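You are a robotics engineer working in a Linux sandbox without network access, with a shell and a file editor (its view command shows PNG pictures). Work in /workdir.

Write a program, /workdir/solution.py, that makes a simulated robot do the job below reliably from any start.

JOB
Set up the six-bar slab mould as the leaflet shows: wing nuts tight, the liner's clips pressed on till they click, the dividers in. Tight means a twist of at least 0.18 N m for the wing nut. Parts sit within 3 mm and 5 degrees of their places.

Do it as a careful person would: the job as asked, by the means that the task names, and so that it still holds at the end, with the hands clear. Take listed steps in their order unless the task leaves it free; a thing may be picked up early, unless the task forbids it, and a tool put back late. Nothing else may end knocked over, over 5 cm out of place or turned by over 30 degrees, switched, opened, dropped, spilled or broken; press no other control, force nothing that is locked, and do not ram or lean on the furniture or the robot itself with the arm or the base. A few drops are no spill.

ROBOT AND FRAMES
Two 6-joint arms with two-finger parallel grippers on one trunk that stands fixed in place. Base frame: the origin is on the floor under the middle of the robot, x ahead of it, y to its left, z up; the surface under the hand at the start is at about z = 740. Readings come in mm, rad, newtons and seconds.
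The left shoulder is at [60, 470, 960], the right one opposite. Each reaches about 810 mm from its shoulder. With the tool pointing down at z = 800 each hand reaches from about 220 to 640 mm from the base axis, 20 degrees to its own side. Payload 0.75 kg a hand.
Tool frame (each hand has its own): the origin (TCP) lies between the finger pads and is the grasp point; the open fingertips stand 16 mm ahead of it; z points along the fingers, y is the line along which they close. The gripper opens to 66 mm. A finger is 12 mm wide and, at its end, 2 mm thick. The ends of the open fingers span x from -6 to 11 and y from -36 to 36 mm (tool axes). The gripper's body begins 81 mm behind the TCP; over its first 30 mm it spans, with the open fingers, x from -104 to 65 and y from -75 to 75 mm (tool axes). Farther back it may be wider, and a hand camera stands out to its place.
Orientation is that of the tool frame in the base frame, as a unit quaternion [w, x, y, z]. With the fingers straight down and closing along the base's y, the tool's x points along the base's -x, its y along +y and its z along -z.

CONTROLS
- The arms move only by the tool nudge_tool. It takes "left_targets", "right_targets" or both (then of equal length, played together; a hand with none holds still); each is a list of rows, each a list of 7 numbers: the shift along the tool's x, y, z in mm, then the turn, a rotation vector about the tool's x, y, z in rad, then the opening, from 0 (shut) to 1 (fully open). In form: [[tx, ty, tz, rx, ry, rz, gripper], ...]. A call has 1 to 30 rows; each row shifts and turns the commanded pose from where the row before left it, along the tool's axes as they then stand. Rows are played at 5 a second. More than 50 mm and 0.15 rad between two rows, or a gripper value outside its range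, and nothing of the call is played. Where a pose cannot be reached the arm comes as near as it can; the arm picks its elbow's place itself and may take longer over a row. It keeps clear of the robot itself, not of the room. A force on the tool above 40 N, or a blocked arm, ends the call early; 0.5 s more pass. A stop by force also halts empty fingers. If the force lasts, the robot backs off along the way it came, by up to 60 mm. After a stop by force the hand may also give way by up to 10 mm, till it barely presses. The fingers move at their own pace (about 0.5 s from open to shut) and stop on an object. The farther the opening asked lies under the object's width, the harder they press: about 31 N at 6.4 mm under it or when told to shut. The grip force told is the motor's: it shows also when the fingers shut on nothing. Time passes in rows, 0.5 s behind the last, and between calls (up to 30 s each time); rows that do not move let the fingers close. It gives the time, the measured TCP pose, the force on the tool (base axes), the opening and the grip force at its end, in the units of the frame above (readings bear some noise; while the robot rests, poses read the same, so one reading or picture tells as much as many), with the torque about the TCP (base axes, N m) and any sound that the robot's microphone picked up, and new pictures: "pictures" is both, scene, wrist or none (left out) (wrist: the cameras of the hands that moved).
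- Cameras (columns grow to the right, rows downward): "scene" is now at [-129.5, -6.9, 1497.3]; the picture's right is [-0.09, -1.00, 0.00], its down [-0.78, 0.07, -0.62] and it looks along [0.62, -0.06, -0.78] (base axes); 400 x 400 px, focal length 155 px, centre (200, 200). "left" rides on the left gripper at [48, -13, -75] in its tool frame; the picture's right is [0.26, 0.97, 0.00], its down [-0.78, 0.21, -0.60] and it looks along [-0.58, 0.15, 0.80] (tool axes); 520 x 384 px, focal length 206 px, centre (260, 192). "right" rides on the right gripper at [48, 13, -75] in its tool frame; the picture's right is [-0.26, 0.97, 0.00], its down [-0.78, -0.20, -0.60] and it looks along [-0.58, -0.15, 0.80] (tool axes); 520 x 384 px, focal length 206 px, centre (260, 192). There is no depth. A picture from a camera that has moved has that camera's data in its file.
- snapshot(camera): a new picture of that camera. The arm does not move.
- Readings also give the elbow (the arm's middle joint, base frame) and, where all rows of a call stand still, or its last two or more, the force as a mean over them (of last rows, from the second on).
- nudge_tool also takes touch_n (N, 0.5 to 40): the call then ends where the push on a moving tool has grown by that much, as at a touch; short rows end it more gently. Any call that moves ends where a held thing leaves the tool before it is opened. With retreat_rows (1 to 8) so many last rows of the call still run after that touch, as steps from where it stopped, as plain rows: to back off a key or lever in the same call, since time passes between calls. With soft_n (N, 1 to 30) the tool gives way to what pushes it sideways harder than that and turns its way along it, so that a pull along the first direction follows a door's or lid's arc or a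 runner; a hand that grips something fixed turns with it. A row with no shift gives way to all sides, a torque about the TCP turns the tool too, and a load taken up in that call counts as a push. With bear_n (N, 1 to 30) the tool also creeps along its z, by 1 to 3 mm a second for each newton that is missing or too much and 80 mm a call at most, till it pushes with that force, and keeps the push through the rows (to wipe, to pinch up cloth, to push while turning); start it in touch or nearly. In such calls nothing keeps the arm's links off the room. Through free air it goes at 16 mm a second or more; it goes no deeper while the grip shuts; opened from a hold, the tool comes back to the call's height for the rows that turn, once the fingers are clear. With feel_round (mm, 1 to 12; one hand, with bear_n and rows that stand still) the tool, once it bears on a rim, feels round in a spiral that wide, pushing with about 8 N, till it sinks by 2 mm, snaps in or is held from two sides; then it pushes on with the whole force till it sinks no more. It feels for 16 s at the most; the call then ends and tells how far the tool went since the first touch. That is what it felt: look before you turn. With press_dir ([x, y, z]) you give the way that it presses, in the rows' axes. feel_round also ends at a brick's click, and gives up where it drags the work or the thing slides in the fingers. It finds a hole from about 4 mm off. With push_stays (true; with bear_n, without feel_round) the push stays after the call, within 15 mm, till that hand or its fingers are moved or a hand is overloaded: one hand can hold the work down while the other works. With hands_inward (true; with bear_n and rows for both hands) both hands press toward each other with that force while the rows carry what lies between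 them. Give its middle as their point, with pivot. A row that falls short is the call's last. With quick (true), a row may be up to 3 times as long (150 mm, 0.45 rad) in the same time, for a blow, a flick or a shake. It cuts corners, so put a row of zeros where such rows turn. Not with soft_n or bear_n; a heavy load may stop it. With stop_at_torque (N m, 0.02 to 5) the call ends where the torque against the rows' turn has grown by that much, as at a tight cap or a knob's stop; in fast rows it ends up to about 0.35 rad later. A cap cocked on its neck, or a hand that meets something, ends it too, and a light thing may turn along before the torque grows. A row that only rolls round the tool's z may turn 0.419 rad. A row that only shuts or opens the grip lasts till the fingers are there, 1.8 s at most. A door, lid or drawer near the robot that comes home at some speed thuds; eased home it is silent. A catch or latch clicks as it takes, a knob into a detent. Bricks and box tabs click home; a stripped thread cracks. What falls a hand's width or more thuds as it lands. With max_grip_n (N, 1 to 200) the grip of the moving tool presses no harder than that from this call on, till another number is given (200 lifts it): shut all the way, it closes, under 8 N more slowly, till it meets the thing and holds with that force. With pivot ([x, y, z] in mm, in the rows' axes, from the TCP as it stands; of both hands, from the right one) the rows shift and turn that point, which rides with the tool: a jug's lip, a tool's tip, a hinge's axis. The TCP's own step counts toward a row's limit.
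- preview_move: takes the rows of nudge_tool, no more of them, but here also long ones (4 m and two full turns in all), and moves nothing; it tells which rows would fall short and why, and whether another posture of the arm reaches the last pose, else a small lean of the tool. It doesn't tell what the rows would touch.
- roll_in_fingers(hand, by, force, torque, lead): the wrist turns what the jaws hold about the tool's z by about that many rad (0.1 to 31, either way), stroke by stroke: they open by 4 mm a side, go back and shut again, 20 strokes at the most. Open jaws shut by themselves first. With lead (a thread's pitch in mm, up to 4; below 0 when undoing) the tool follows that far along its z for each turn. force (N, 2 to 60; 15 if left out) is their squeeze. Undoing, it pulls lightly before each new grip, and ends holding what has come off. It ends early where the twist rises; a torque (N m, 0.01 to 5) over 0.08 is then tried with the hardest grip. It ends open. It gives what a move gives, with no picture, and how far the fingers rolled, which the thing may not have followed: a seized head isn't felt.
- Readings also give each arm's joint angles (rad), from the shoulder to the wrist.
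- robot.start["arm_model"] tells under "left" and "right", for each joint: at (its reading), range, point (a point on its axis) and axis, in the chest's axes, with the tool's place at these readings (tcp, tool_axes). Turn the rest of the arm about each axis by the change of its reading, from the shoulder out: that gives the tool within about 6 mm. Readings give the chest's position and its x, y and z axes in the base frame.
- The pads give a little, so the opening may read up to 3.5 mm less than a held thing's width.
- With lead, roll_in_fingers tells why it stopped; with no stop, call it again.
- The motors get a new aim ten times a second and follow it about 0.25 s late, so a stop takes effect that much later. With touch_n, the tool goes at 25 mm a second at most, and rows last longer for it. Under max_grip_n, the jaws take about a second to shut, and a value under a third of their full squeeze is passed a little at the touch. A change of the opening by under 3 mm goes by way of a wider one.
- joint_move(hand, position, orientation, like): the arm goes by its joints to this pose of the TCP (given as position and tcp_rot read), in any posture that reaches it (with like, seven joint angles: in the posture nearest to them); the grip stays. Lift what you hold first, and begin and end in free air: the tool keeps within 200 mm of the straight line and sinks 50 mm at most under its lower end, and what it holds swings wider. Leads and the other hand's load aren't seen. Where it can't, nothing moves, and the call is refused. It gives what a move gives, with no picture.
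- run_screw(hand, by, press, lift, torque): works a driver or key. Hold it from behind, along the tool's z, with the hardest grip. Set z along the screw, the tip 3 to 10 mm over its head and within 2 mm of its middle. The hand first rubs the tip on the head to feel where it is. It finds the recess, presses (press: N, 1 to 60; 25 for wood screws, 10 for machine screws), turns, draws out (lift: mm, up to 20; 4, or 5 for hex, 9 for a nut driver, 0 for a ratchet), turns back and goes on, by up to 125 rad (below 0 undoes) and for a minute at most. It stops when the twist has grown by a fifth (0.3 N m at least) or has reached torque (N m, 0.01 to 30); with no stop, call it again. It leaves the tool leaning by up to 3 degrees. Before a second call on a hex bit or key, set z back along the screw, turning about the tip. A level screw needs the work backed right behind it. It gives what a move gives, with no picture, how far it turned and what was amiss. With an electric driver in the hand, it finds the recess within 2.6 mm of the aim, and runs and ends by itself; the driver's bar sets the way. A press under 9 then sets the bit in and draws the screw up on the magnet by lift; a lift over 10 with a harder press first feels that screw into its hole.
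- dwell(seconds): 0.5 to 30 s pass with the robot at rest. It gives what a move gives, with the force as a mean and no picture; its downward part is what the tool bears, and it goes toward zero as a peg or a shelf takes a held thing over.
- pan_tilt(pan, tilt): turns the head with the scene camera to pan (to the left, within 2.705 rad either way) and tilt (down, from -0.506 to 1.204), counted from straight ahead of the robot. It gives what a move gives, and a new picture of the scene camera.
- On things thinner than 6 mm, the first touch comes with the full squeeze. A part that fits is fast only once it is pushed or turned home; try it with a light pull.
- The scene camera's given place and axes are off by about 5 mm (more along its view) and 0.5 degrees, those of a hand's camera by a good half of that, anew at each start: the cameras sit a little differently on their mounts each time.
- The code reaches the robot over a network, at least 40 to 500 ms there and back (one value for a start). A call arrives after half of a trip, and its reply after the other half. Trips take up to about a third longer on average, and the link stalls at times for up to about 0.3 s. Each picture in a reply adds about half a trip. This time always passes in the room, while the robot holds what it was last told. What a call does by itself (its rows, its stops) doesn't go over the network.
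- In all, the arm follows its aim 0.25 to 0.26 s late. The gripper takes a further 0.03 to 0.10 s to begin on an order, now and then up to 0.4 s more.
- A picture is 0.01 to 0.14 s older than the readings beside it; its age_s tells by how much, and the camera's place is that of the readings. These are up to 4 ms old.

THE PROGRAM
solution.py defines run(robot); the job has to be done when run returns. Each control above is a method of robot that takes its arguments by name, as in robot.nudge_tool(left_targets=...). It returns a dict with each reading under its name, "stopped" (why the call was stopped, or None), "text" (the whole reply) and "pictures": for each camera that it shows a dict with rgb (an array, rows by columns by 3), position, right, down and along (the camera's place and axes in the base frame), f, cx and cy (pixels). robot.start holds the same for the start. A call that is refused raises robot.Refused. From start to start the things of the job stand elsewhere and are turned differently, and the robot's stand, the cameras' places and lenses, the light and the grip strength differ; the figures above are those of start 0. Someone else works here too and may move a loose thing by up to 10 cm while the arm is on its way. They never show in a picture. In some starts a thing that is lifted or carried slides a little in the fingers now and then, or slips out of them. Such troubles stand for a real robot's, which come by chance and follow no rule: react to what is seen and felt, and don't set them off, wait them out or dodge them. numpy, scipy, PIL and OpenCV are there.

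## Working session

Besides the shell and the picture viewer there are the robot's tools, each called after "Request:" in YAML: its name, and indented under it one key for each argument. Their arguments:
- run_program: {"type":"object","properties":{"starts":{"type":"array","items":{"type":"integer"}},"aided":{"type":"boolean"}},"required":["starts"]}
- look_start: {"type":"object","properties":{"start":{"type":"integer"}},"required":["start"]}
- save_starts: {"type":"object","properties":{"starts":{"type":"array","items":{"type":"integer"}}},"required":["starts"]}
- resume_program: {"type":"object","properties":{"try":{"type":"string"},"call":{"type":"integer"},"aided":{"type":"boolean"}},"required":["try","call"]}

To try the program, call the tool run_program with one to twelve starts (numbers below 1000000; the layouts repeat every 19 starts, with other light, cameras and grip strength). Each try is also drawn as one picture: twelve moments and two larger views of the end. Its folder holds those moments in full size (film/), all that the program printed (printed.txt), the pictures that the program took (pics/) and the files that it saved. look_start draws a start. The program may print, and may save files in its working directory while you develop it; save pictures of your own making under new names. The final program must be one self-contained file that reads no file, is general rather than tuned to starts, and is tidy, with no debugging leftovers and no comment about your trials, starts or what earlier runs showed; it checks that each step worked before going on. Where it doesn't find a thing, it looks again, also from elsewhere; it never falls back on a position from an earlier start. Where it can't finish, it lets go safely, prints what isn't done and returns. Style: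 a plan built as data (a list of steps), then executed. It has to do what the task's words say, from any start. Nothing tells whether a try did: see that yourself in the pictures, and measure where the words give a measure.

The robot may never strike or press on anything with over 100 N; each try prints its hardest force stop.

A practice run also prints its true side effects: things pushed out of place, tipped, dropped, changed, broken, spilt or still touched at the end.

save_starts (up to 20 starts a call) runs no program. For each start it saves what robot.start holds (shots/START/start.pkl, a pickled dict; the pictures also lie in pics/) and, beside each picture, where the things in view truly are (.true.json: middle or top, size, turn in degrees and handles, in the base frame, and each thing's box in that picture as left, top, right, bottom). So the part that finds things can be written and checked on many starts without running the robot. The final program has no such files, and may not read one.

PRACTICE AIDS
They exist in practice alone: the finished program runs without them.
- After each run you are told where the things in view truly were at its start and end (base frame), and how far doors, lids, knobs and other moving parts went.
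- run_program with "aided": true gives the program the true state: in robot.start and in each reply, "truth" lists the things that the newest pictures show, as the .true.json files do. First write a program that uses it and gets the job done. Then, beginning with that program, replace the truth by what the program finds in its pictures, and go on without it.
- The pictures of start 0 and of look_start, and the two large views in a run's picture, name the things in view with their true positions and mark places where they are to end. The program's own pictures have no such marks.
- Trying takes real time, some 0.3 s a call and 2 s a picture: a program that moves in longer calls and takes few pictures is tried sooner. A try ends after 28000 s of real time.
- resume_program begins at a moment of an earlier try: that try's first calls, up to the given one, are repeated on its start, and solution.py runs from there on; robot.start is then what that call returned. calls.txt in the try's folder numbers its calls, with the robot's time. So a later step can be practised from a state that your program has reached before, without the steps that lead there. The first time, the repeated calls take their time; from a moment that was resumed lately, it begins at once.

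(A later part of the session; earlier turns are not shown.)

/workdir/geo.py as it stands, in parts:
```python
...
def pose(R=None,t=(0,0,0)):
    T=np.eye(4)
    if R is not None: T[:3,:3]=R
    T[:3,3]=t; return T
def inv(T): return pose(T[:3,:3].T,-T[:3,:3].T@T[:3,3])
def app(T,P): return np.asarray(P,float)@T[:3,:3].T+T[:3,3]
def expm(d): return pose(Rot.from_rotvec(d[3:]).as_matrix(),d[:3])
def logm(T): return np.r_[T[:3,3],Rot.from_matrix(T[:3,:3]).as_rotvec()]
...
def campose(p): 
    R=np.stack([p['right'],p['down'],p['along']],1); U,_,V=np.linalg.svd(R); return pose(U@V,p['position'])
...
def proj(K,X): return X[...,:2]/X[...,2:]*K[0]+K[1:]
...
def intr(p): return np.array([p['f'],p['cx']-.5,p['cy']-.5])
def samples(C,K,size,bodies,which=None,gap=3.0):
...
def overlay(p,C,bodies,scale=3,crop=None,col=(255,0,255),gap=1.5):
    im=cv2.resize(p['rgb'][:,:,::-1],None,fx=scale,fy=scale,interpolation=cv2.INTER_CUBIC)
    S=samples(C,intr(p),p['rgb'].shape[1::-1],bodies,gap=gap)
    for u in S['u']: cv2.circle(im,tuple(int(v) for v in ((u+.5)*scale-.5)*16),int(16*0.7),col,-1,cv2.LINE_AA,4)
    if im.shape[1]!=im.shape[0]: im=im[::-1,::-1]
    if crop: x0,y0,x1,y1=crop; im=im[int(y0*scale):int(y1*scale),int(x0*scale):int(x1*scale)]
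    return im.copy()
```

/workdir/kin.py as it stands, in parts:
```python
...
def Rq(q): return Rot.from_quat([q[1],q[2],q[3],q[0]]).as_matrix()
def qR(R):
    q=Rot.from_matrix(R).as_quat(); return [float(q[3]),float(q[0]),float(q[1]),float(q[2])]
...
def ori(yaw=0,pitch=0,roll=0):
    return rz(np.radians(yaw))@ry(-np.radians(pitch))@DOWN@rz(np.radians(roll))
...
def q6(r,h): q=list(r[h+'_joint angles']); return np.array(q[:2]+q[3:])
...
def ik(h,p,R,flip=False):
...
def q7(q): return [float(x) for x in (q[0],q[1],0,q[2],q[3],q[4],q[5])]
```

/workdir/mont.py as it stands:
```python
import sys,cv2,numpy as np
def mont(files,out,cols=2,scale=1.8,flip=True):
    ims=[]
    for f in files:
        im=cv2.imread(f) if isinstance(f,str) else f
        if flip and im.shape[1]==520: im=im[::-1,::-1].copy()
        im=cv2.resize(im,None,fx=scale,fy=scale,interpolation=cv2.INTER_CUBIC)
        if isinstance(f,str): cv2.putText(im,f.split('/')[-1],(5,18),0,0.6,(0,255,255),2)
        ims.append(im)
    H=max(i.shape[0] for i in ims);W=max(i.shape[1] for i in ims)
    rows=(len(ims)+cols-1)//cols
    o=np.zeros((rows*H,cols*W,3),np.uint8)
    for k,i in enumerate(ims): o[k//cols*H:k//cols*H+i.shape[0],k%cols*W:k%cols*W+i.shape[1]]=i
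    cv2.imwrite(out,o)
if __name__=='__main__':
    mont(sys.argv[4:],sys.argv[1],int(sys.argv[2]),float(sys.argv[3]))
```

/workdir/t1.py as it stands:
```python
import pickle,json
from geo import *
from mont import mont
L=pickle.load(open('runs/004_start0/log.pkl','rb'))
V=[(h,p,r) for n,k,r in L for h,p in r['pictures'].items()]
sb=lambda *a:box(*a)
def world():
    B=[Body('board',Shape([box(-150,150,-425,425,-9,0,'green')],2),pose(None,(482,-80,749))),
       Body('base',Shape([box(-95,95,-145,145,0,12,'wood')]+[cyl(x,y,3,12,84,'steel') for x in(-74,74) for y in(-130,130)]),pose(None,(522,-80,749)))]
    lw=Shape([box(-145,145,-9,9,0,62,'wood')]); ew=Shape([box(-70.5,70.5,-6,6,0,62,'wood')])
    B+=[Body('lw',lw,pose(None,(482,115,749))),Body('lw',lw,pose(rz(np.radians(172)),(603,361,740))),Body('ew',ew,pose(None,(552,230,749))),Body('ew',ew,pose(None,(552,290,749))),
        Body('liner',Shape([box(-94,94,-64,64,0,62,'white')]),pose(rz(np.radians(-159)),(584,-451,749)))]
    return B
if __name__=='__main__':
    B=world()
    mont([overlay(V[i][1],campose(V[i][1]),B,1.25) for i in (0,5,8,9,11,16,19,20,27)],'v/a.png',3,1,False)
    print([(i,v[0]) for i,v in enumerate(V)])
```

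View /workdir/v/a.png

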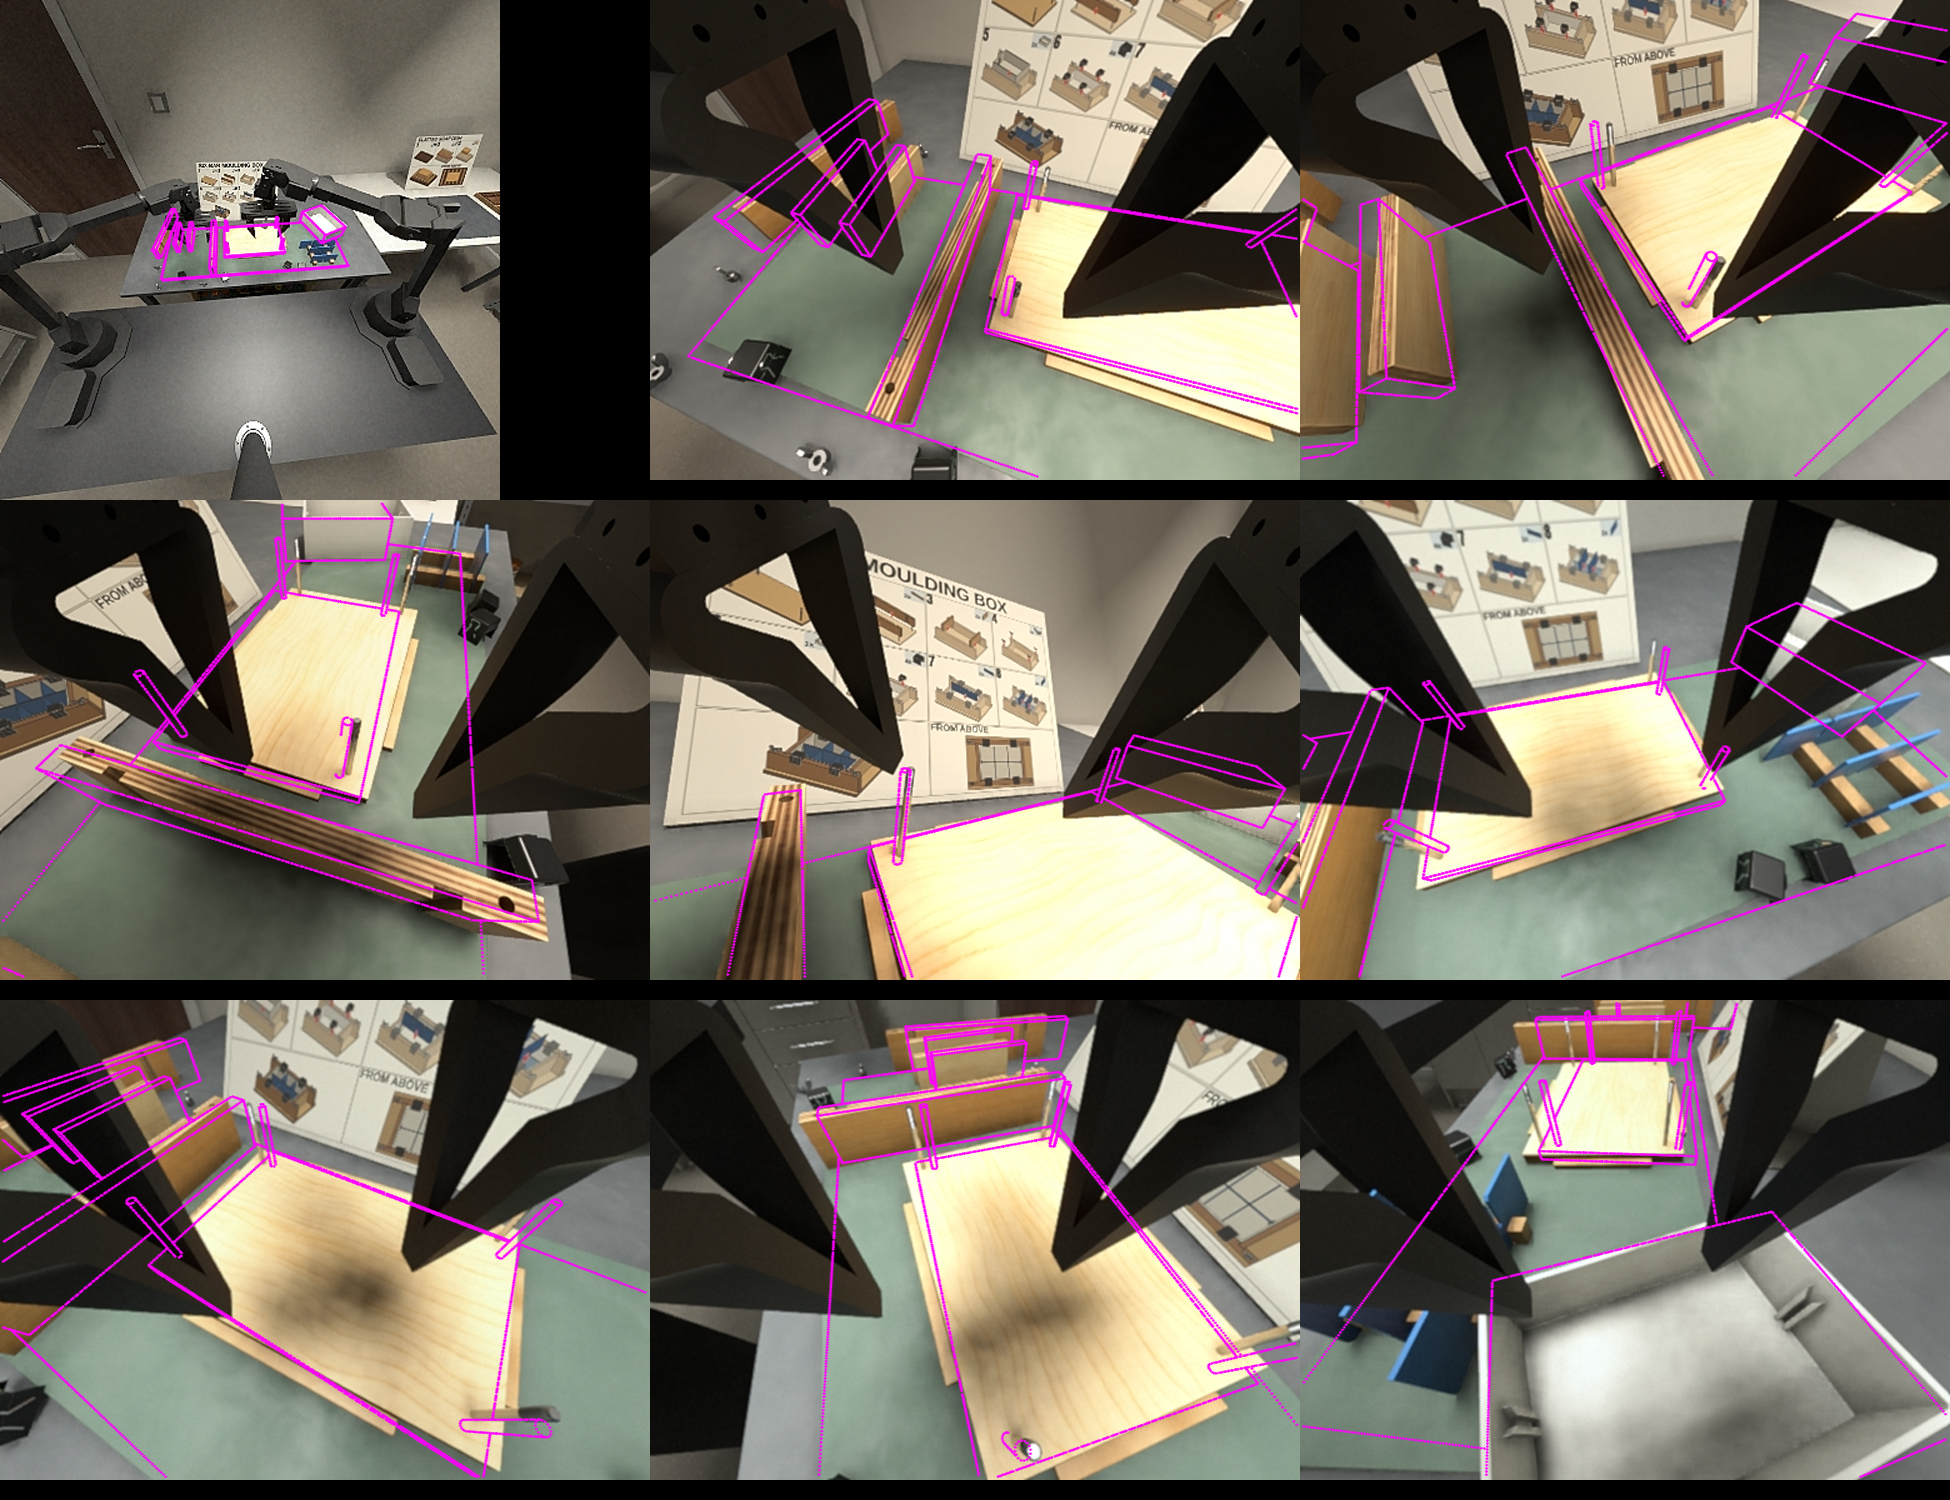

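```bash
cd /workdir; cat > fit.py <<'E'
from geo import *
from scipy.ndimage import map_coordinates
PAL={'green':((125,150,120),(50,40,25)),'table':((112,112,114),(50,50,50)),'base':((250,230,180),(70,50,25)),'wood':((215,165,115),(155,105,50)),
 'batten':((235,185,130),(110,75,35)),'white':((235,235,230),(165,165,155)),'blue':((90,150,230),(35,75,140)),'steel':((120,120,120),(110,100,85)),
 'hole':((40,25,10),(40,25,10)),'black':((55,55,55),(20,20,20)),'finger':((25,25,22),(25,25,22)),'none':((100,95,90),(100,95,90)),'paper':((210,205,190),(210,205,190))}
def feat(c):
    l=np.log(np.asarray(c,np.float32)+12); return np.stack([l.mean(-1),2.5*(l[...,0]-l[...,1]),2.5*(l[...,2]-l[...,1])],-1)
def colour(m,nz):
    c=np.array([PAL[k] for k in m],float); w=np.clip(nz,0,1)[:,None]; return c[:,0]*w+c[:,1]*(1-w)
def fingermask(p):
    im=p['rgb']
    if im.shape[0]==im.shape[1]: d=(im.max(2)<50).astype(np.uint8); return cv2.dilate(d,np.ones((3,3)))>0
    d=cv2.morphologyEx((cv2.blur(im,(3,3)).max(2)<62).astype(np.uint8),cv2.MORPH_OPEN,np.ones((5,5)))
    n,l,st,_=cv2.connectedComponentsWithStats(d); m=np.isin(l,[i for i in range(1,n) if st[i,4]>8000])
    return cv2.dilate(m.astype(np.uint8),np.ones((7,7)))>0
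def grab(F,u): return cv2.remap(F,u[...,0].astype(np.float32),u[...,1].astype(np.float32),cv2.INTER_LINEAR,borderMode=cv2.BORDER_REPLICATE)
def match(p,S,R,mask):
    if 'F' not in p: p['I']=cv2.GaussianBlur(p['rgb'].astype(np.float32),(0,0),0.6); p['F']=feat(p['I'])
    s=np.arange(-R-3,R+3.01,0.5); U=S['u'][:,None]+S['n'][:,None]*s[:,None]; t=S['n'][:,None,::-1]*[1,-1]
    pf=sum(grab(p['F'],U+k*t) for k in(-1.2,0,1.2))/3; pi=sum(grab(p['I'],U+k*t) for k in(-1.2,0,1.2))/3
    A=feat(colour(S['matA'],S['norA'][:,2])); B=feat(colour(S['matB'],S['norB'][:,2])); D=A-B; dn=np.linalg.norm(D,axis=1); D=D/(dn[:,None]+1e-6)
    g=pf[:,8:-4]-pf[:,4:-8]; gi=np.linalg.norm(pi[:,7:-5]-pi[:,5:-7],axis=2); s=s[6:-6]
    gn=np.linalg.norm(g,axis=2); cos=(g*D[:,None]).sum(2)/(gn+1e-6)
    cos=np.where((dn<0.25)[:,None]|np.isin(S['matA'],('steel','none'))[:,None]|np.isin(S['matB'],('steel','none'))[:,None],0.8,cos)
    ca=np.linalg.norm(pf[:,11:-1,1:]-A[:,None,1:],axis=2); cb=np.linalg.norm(pf[:,1:-11,1:]-B[:,None,1:],axis=2)
    sc=np.clip((cos-0.3)/0.5,0,1)*gn**2/(gn**2+0.15**2)*(0.15+0.85*np.exp(-ca**2/0.5))*(0.15+0.85*np.exp(-cb**2/0.5))
    pk=np.zeros_like(sc,bool); pk[:,1:-1]=(gi[:,1:-1]>gi[:,:-2])&(gi[:,1:-1]>=gi[:,2:])
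    off=np.zeros_like(gi); off[:,1:-1]=0.25*(gi[:,:-2]-gi[:,2:])/np.minimum(gi[:,:-2]-2*gi[:,1:-1]+gi[:,2:],-1e-6)
    m=grab(mask.astype(np.float32),U[:,6:-6])>0.1
    return s+np.clip(off,-.25,.25),sc*pk*~m,m[:,len(s)//2]
def jac(K,X,n):
    a=n*K[0]/X[:,2:]; return np.c_[a,-(a*X[:,:2]).sum(1)/X[:,2]]
def localise(p,C,bodies,sched=((20,(12,9,7,5)),(10,(4,3,2,1.5)),(3,(1,.7,.5,.5))),prior=(5,0.06)):
    K=intr(p); size=p['rgb'].shape[1::-1]; mask=fingermask(p); C0=C.copy(); W=np.diag([prior[0]**-2]*3+[prior[1]**-2]*3)
    for R,sig in sched:
        S=samples(C,K,size,bodies); s,sc,hid=match(p,S,R,mask)
        Xw=np.array([app(bodies[b].T,P) for b,P in zip(S['body'],S['P'])])
        for sg in np.repeat(sig,2):
            X=app(inv(C),Xw); cur=((proj(K,X)-S['u'])*S['n']).sum(1)
            d=s-cur[:,None]; w=sc*np.exp(-d*d/(2*sg*sg)); ws=w.sum(1); r=(w*d).sum(1)/(ws+1e-9); wt=ws/(ws+0.15)
            a=jac(K,X,S['n']); J=-np.c_[a,np.cross(X,a)]; wt=wt/(sg*sg*10)
            H=J.T@(J*wt[:,None])+W; dx=np.linalg.solve(H,J.T@(wt*r)-W@logm(inv(C0)@C)); C=C@expm(dx)
    S['r']=r; S['w']=ws; S['hid']=hid; S['obs']=S['u']+S['n']*(cur+r)[:,None]
    return C,H,S
E
cat > t2.py <<'E'
from t1 import *
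from fit import *
B=world(); out=[]
for i,(h,p,r) in enumerate(V):
    if h=='scene': continue
    C0=campose(p); Tt=pose(Rq(r[h+'_tcp_rot']),r[h+'_position']); M=inv(Tt)@C0
    C,H,S=localise(p,C0@inv(M)@expm(np.r_[0,0,0,0.0,0,0])@M,B)
    e=logm(inv(Tt)@C@inv(M)); print(i,h,np.round(e[:3],1),np.round(np.degrees(e[3:]),2),'inl %.2f'%(S['w'][~S['hid']]>.1).mean(),np.round(q6(r,h),2))
    out.append(C)
pickle.dump(out,open('t2.pkl','wb'))
mont([overlay(V[i][1],out[i-1],B,1.25) for i in (3,5,8,9,11,16,19,20,27)],'v/a.png',3,1,False)
E
time python3 t2.py
```

```text
1 right [-0.7 -1.4  5.6] [-0.83  1.    3.17] inl 0.53 [1.06 0.3  1.16 0.   1.71 1.05]
2 left [ 0.4 -0.2  1. ] [-0.37 -0.79 -3.72] inl 0.76 [0.89 0.23 1.46 0.   1.47 0.89]
3 left [-1.5  0.2 -0.1] [-0.75 -0.39 -3.58] inl 0.72 [0.6  0.18 1.75 0.   1.24 0.6 ]
4 right [-0.4 -1.4  6.6] [-1.08  0.36  3.82] inl 0.62 [0.69 0.05 1.91 0.   1.21 0.68]
5 left [1.1 0.1 0.2] [-0.22 -0.72 -3.7 ] inl 0.74 [0.88 0.68 0.95 0.   1.54 0.87]
6 left [ 1.8 -0.5 -0.7] [ 0.06 -0.79 -3.33] inl 0.70 [ 0.95  0.61  1.28 -0.23  1.14  1.03]
7 left [0.9 1.  1.3] [-0.14 -0.76 -3.92] inl 0.70 [0.74 0.78 0.82 0.24 1.83 0.78]
8 left [-0.9  0.9  0.5] [-0.73  0.09 -3.63] inl 0.59 [ 0.75  0.75  1.02  0.    1.42 -0.03]
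9 left [-0.8  1.2  0.4] [-1.07  0.28 -3.61] inl 0.68 [ 0.75  0.75  1.02  0.    1.42 -0.8 ]
10 left [ 0.2  4.5 -0. ] [ 0.11  0.74 -3.49] inl 0.49 [ 0.65  0.74  1.14  0.48  1.03 -1.12]
11 left [-0.9 -0.3  0.7] [-0.35  0.1  -2.95] inl 0.43 [ 0.72  0.64  1.38  0.09  0.48 -0.12]
12 left [-1.1  2.   0.6] [-0.31  1.14 -3.8 ] inl 0.70 [ 0.59  0.95  0.61  0.    1.61 -1.76]
13 left [0.4 1.6 0.2] [ 0.21 -0.64 -3.65] inl 0.86 [0.52 0.81 0.91 0.   1.46 1.29]
14 left [0.5 2.2 0.3] [ 0.76 -0.16 -3.62] inl 0.87 [0.52 0.81 0.91 0.   1.46 2.08]
15 left [ 0.6  2.5 -0.2] [-0.41 -0.63 -3.34] inl 0.79 [0.42 0.05 1.91 0.   1.2  0.42]
16 right [-1.1  0.2  6.3] [-0.77  0.96  3.44] inl 0.59 [0.82 0.55 1.18 0.   1.44 0.82]
17 right [-1.1  0.3  7.5] [-0.43  1.07  3.88] inl 0.57 [ 0.91  0.5   1.47 -0.23  1.06  1.  ]
18 right [-0.4 -2.2  5.7] [-1.36  0.38  3.18] inl 0.58 [0.67 0.62 1.09 0.21 1.73 0.68]
19 right [-0.7 -1.7  5.5] [-1.14 -0.2   3.57] inl 0.49 [ 0.76  0.72  1.04  0.    1.41 -0.02]
20 right [-0.4 -1.3  4.7] [-0.71 -0.82  3.67] inl 0.63 [ 0.69  0.62  1.25 -0.    1.31 -0.88]
21 right [-1.6 -2.2  5.3] [-0.04 -1.11  4.13] inl 0.59 [ 0.61  0.64  1.26  0.5   1.   -1.19]
22 right [ 0.3 -2.3  1.9] [-0.65  0.05  3.96] inl 0.39 [ 0.64  0.54  1.55  0.22  0.41 -0.32]
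23 right [-1.3 -1.3  3.4] [ 0.35 -0.67  3.64] inl 0.67 [ 0.44  0.68  1.11  0.    1.38 -1.92]
24 right [-3.3 -0.8  5.1] [-0.78  1.35  3.85] inl 0.65 [0.35 0.63 1.23 0.   1.32 1.12]
25 right [-0.4 -1.8  4.3] [0.04 1.3  4.05] inl 0.84 [0.35 0.32 1.72 0.   1.13 1.91]
26 right [-2.3 -1.6  4.4] [-1.6  -0.44  4.17] inl 0.90 [ 0.06  0.6   1.32  0.    1.24 -0.29]
27 right [-1.6 -2.   4.9] [ 0.38 -1.02  3.82] inl 0.71 [ 0.06  0.6   1.32 -0.    1.24 -1.86]
real	0m3.098s
user	0m3.117s
sys	0m0.244s
```

View /workdir/v/a.png

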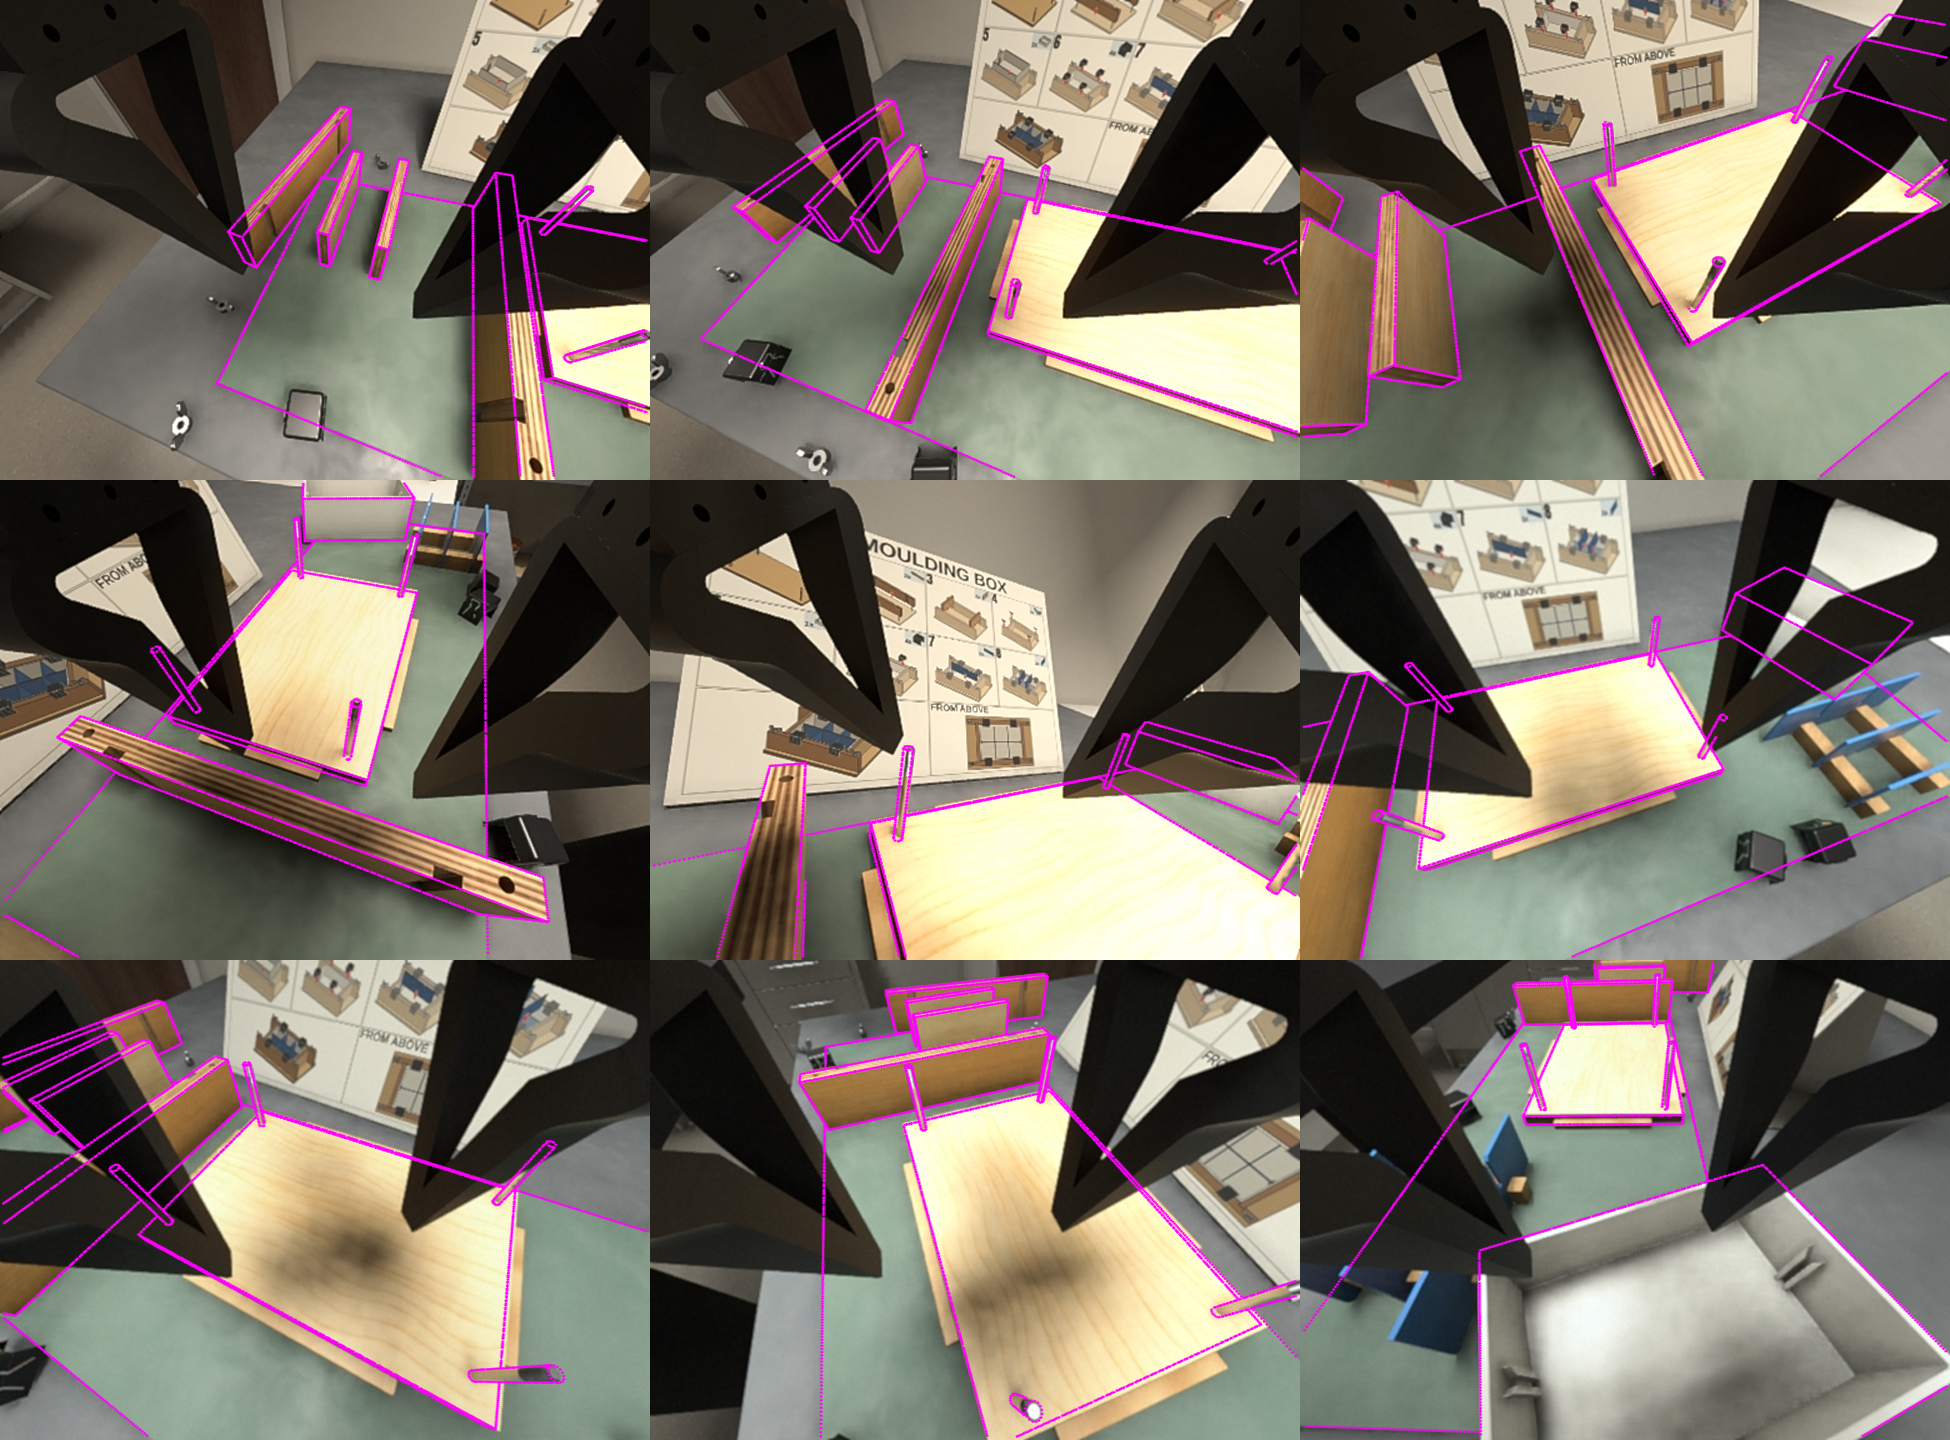

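```bash
cd /workdir; cat > solution.py <<'E'
import sys; sys.path.insert(0,'/workdir')
import numpy as np, pickle, time, os
from kin import *
def run(robot):
    log=[('start',None,robot.start)]
    def call(name,**k):
        try: r=getattr(robot,name)(**k)
        except robot.Refused as e:
            print('refused',name,k,e); return None
        log.append((name,k,r)); return r
    g={'left':1,'right':1}
    def jm(h,p,R,snap=True):
        q=ik(h,p,R)
        if q is None: print('noik',h,p); return
        r=call('joint_move',hand=h,position=list(map(float,p)),orientation=qR(R),like=q7(q))
        if r is None or not snap: return
        r=call('nudge_tool',**{h+'_targets':[[0,0,0,0,0,0,g[h]]]},pictures='wrist')
    def look(h,t,yaw,pitch,d,x=15):
        R=ori(yaw,pitch); p=np.array(t)-R@[x,0,d]+[0,0,10]
        jm(h,p+[0,0,60],R,False); jm(h,p,R); jm(h,p+[0,0,60],R,False)
    def grip(h,o):
        g[h]=o; call('nudge_tool',**{h+'_targets':[[0,0,0,0,0,0,o]]*3},pictures='wrist')
    jm('left',[350,330,950],ori(0,0),False)
    jm('right',[600,-140,900],ori(15,38))
    for o in(.75,.5,.25,0,1): grip('right',o)
    jm('right',[590,-160,950],ori(15,38),False)
    jm('right',[650,-190,875],ori(5,35))
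    jm('right',[590,-160,950],ori(15,38),False)
    for yaw,pitch in((0,0),(0,35),(90,0),(90,35),(-90,10)): look('right',(402,-380,808),yaw,pitch,45)
    look('right',(447,-350,808),0,0,35);look('right',(447,-410,808),0,0,35)
    e=np.array([np.cos(np.radians(21)),np.sin(np.radians(21)),0])*88
    look('right',np.array([584,-451,811])+e,21,20,30,0); look('right',np.array([584,-451,811])-e,21,0,30,40); look('right',np.array([584,-451,811])-e,110,0,30,40)
    for yaw,pitch in((-38,0),(52,0),(52,40),(-38,40),(7,40)): look('right',(346,-212,770),yaw,pitch,40)
    jm('right',[350,-330,950],ori(0,0),False)
    jm('left',[560,60,900],ori(-30,38))
    for o in(.75,.5,.25,0,1): grip('left',o)
    jm('left',[450,200,950],ori(0,0),False)
    for yaw,pitch in((-4,0),(-4,35),(-49,25),(-94,0),(-94,35),(41,0)): look('left',(399,381,749),yaw,pitch,40)
    for yaw,pitch in((12,0),(12,40),(-78,40)): look('left',(335,257,770),yaw,pitch,40)
    for yaw,pitch in((0,0),(-90,0),(-90,30)): look('left',(368,115,811),yaw,pitch,35,35)
    look('left',(596,115,811),-45,20,40,20)
    look('left',(448,50,833),-45,0,35,20)
    jm('left',[380,100,950],ori(0,0),False)
    jm('right',[380,-80,990],ori(90,50))
    jm('left',[380,100,950],ori(-90,0),False)
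    call('snapshot',camera='right')
    pickle.dump(log,open('log.pkl','wb'))
E
```

```text
(no output)
```

Request:
run_program:
  starts: [0]
  aided: true

```text
start 0: the program ran to its end; ended at 202 s after 140 calls; force stops 0; side effects: none; picture: runs/005_start0/film.png
truly, at the start (base frame, mm): long wall middle [482.0, 115.0, 780.0], turned 0.0 degrees; end wall middle [552.0, 230.0, 780.0], turned 0.0 degrees; long wall middle [603.0, 361.0, 771.0], turned 172.0 degrees; end wall middle [552.0, 290.0, 780.0], turned 0.0 degrees; small liner middle [584.0, -451.0, 780.0], turned -159.0 degrees; long divider middle [447.0, -380.0, 780.0], turned -90.0 degrees; short divider middle [402.0, -380.0, 780.0], turned -90.0 degrees; short divider middle [357.0, -380.0, 780.0], turned -90.0 degrees; wing nut middle [295.0, 356.0, 749.0], turned 29.0 degrees; wing nut middle [399.0, 381.0, 749.0], turned -94.0 degrees; wing nut middle [292.0, 166.0, 749.0], turned -96.0 degrees; liner clip middle [335.0, 257.0, 763.0], turned -168.0 degrees; liner clip middle [312.0, 72.0, 759.0], turned 20.0 degrees; liner clip middle [339.0, -275.0, 759.0], turned 85.0 degrees; liner clip middle [346.0, -212.0, 763.0], turned 142.0 degrees; slab mould board middle [482.0, -80.0, 755.0], turned -90.0 degrees
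truly, at the end (base frame, mm): long wall middle [482.0, 115.0, 780.0], turned 0.0 degrees; end wall middle [552.0, 230.0, 780.0], turned 0.0 degrees; long wall middle [603.0, 361.0, 771.0], turned 172.0 degrees; end wall middle [552.0, 290.0, 780.0], turned 0.0 degrees; small liner middle [584.0, -451.0, 780.0], turned -159.0 degrees; long divider middle [447.0, -380.0, 780.0], turned -90.0 degrees; short divider middle [402.0, -380.0, 780.0], turned -90.0 degrees; short divider middle [357.0, -380.0, 780.0], turned -90.0 degrees; wing nut middle [295.0, 356.0, 749.0], turned 29.0 degrees; wing nut middle [692.0, 262.0, 749.0], turned -133.0 degrees; wing nut middle [292.0, 166.0, 749.0], turned -96.0 degrees; liner clip middle [335.0, 257.0, 763.0], turned -168.0 degrees; liner clip middle [312.0, 72.0, 759.0], turned 20.0 degrees; liner clip middle [339.0, -275.0, 759.0], turned 85.0 degrees; liner clip middle [346.0, -212.0, 763.0], turned 142.0 degrees; slab mould board middle [482.0, -80.0, 755.0], turned -90.0 degrees
noik left [462.14213562  35.85786438 938.        ]
noik left [462.14213562  35.85786438 938.        ]
```

```bash
cd /workdir; cat > t3.py <<'E'
import pickle
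from fit import *
from mont import mont
L5=pickle.load(open('runs/005_start0/log.pkl','rb'))
V5=[(h,p,r) for n,k,r in L5 for h,p in r['pictures'].items()]
def cam0(h,p,r):
    if h+'_position' not in r: return campose(p)
    C0=campose(p); Tt=pose(Rq(r[h+'_tcp_rot']),r[h+'_position']); M=inv(Tt)@C0
    e=np.r_[0,0,0,0,0,-.064] if h=='left' else np.r_[-1,-1.5,5,0,0,.066]
    return Tt@expm(e)@M
def cropat(p,C,X,half,scale):
    u=proj(intr(p),app(inv(C),X)); im=cv2.getRectSubPix(p['rgb'],(2*half,2*half),(float(round(u[0])+.5),float(round(u[1])+.5)))
    im=(255*(im/255.)**0.7).astype(np.uint8)
    return cv2.resize(im[::-1,::-1,::-1],None,fx=scale,fy=scale,interpolation=cv2.INTER_CUBIC)
if __name__=='__main__':
    print([(i,v[0][0]) for i,v in enumerate(V5)])
    o=[cropat(V5[i][1],cam0(*V5[i]),(346,-212,763),55,3.5) for i in range(20,25)]+[cropat(V5[i][1],cam0(*V5[i]),(335,257,763),55,3.5) for i in range(37,40)]
    o+=[cropat(V5[i][1],cam0(*V5[i]),(399,381,749),32,6) for i in range(31,37)]
    mont(o,'v/a.png',5,1,False)
    mont([V5[i][1]['rgb'][:,:,::-1] for i in (7,8,9,11,15,17,19,41,len(V5)-1)],'v/b.png',3,1.2)
E
python3 t3.py
```

```text
[(0, 's'), (1, 'r'), (2, 'l'), (3, 'r'), (4, 'r'), (5, 'r'), (6, 'r'), (7, 'r'), (8, 'r'), (9, 'r'), (10, 'r'), (11, 'r'), (12, 'r'), (13, 'r'), (14, 'r'), (15, 'r'), (16, 'r'), (17, 'r'), (18, 'r'), (19, 'r'), (20, 'r'), (21, 'r'), (22, 'r'), (23, 'r'), (24, 'r'), (25, 'l'), (26, 'l'), (27, 'l'), (28, 'l'), (29, 'l'), (30, 'l'), (31, 'l'), (32, 'l'), (33, 'l'), (34, 'l'), (35, 'l'), (36, 'l'), (37, 'l'), (38, 'l'), (39, 'l'), (40, 'l'), (41, 'l'), (42, 'l'), (43, 'l'), (44, 'l'), (45, 'r'), (46, 'r')]
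```

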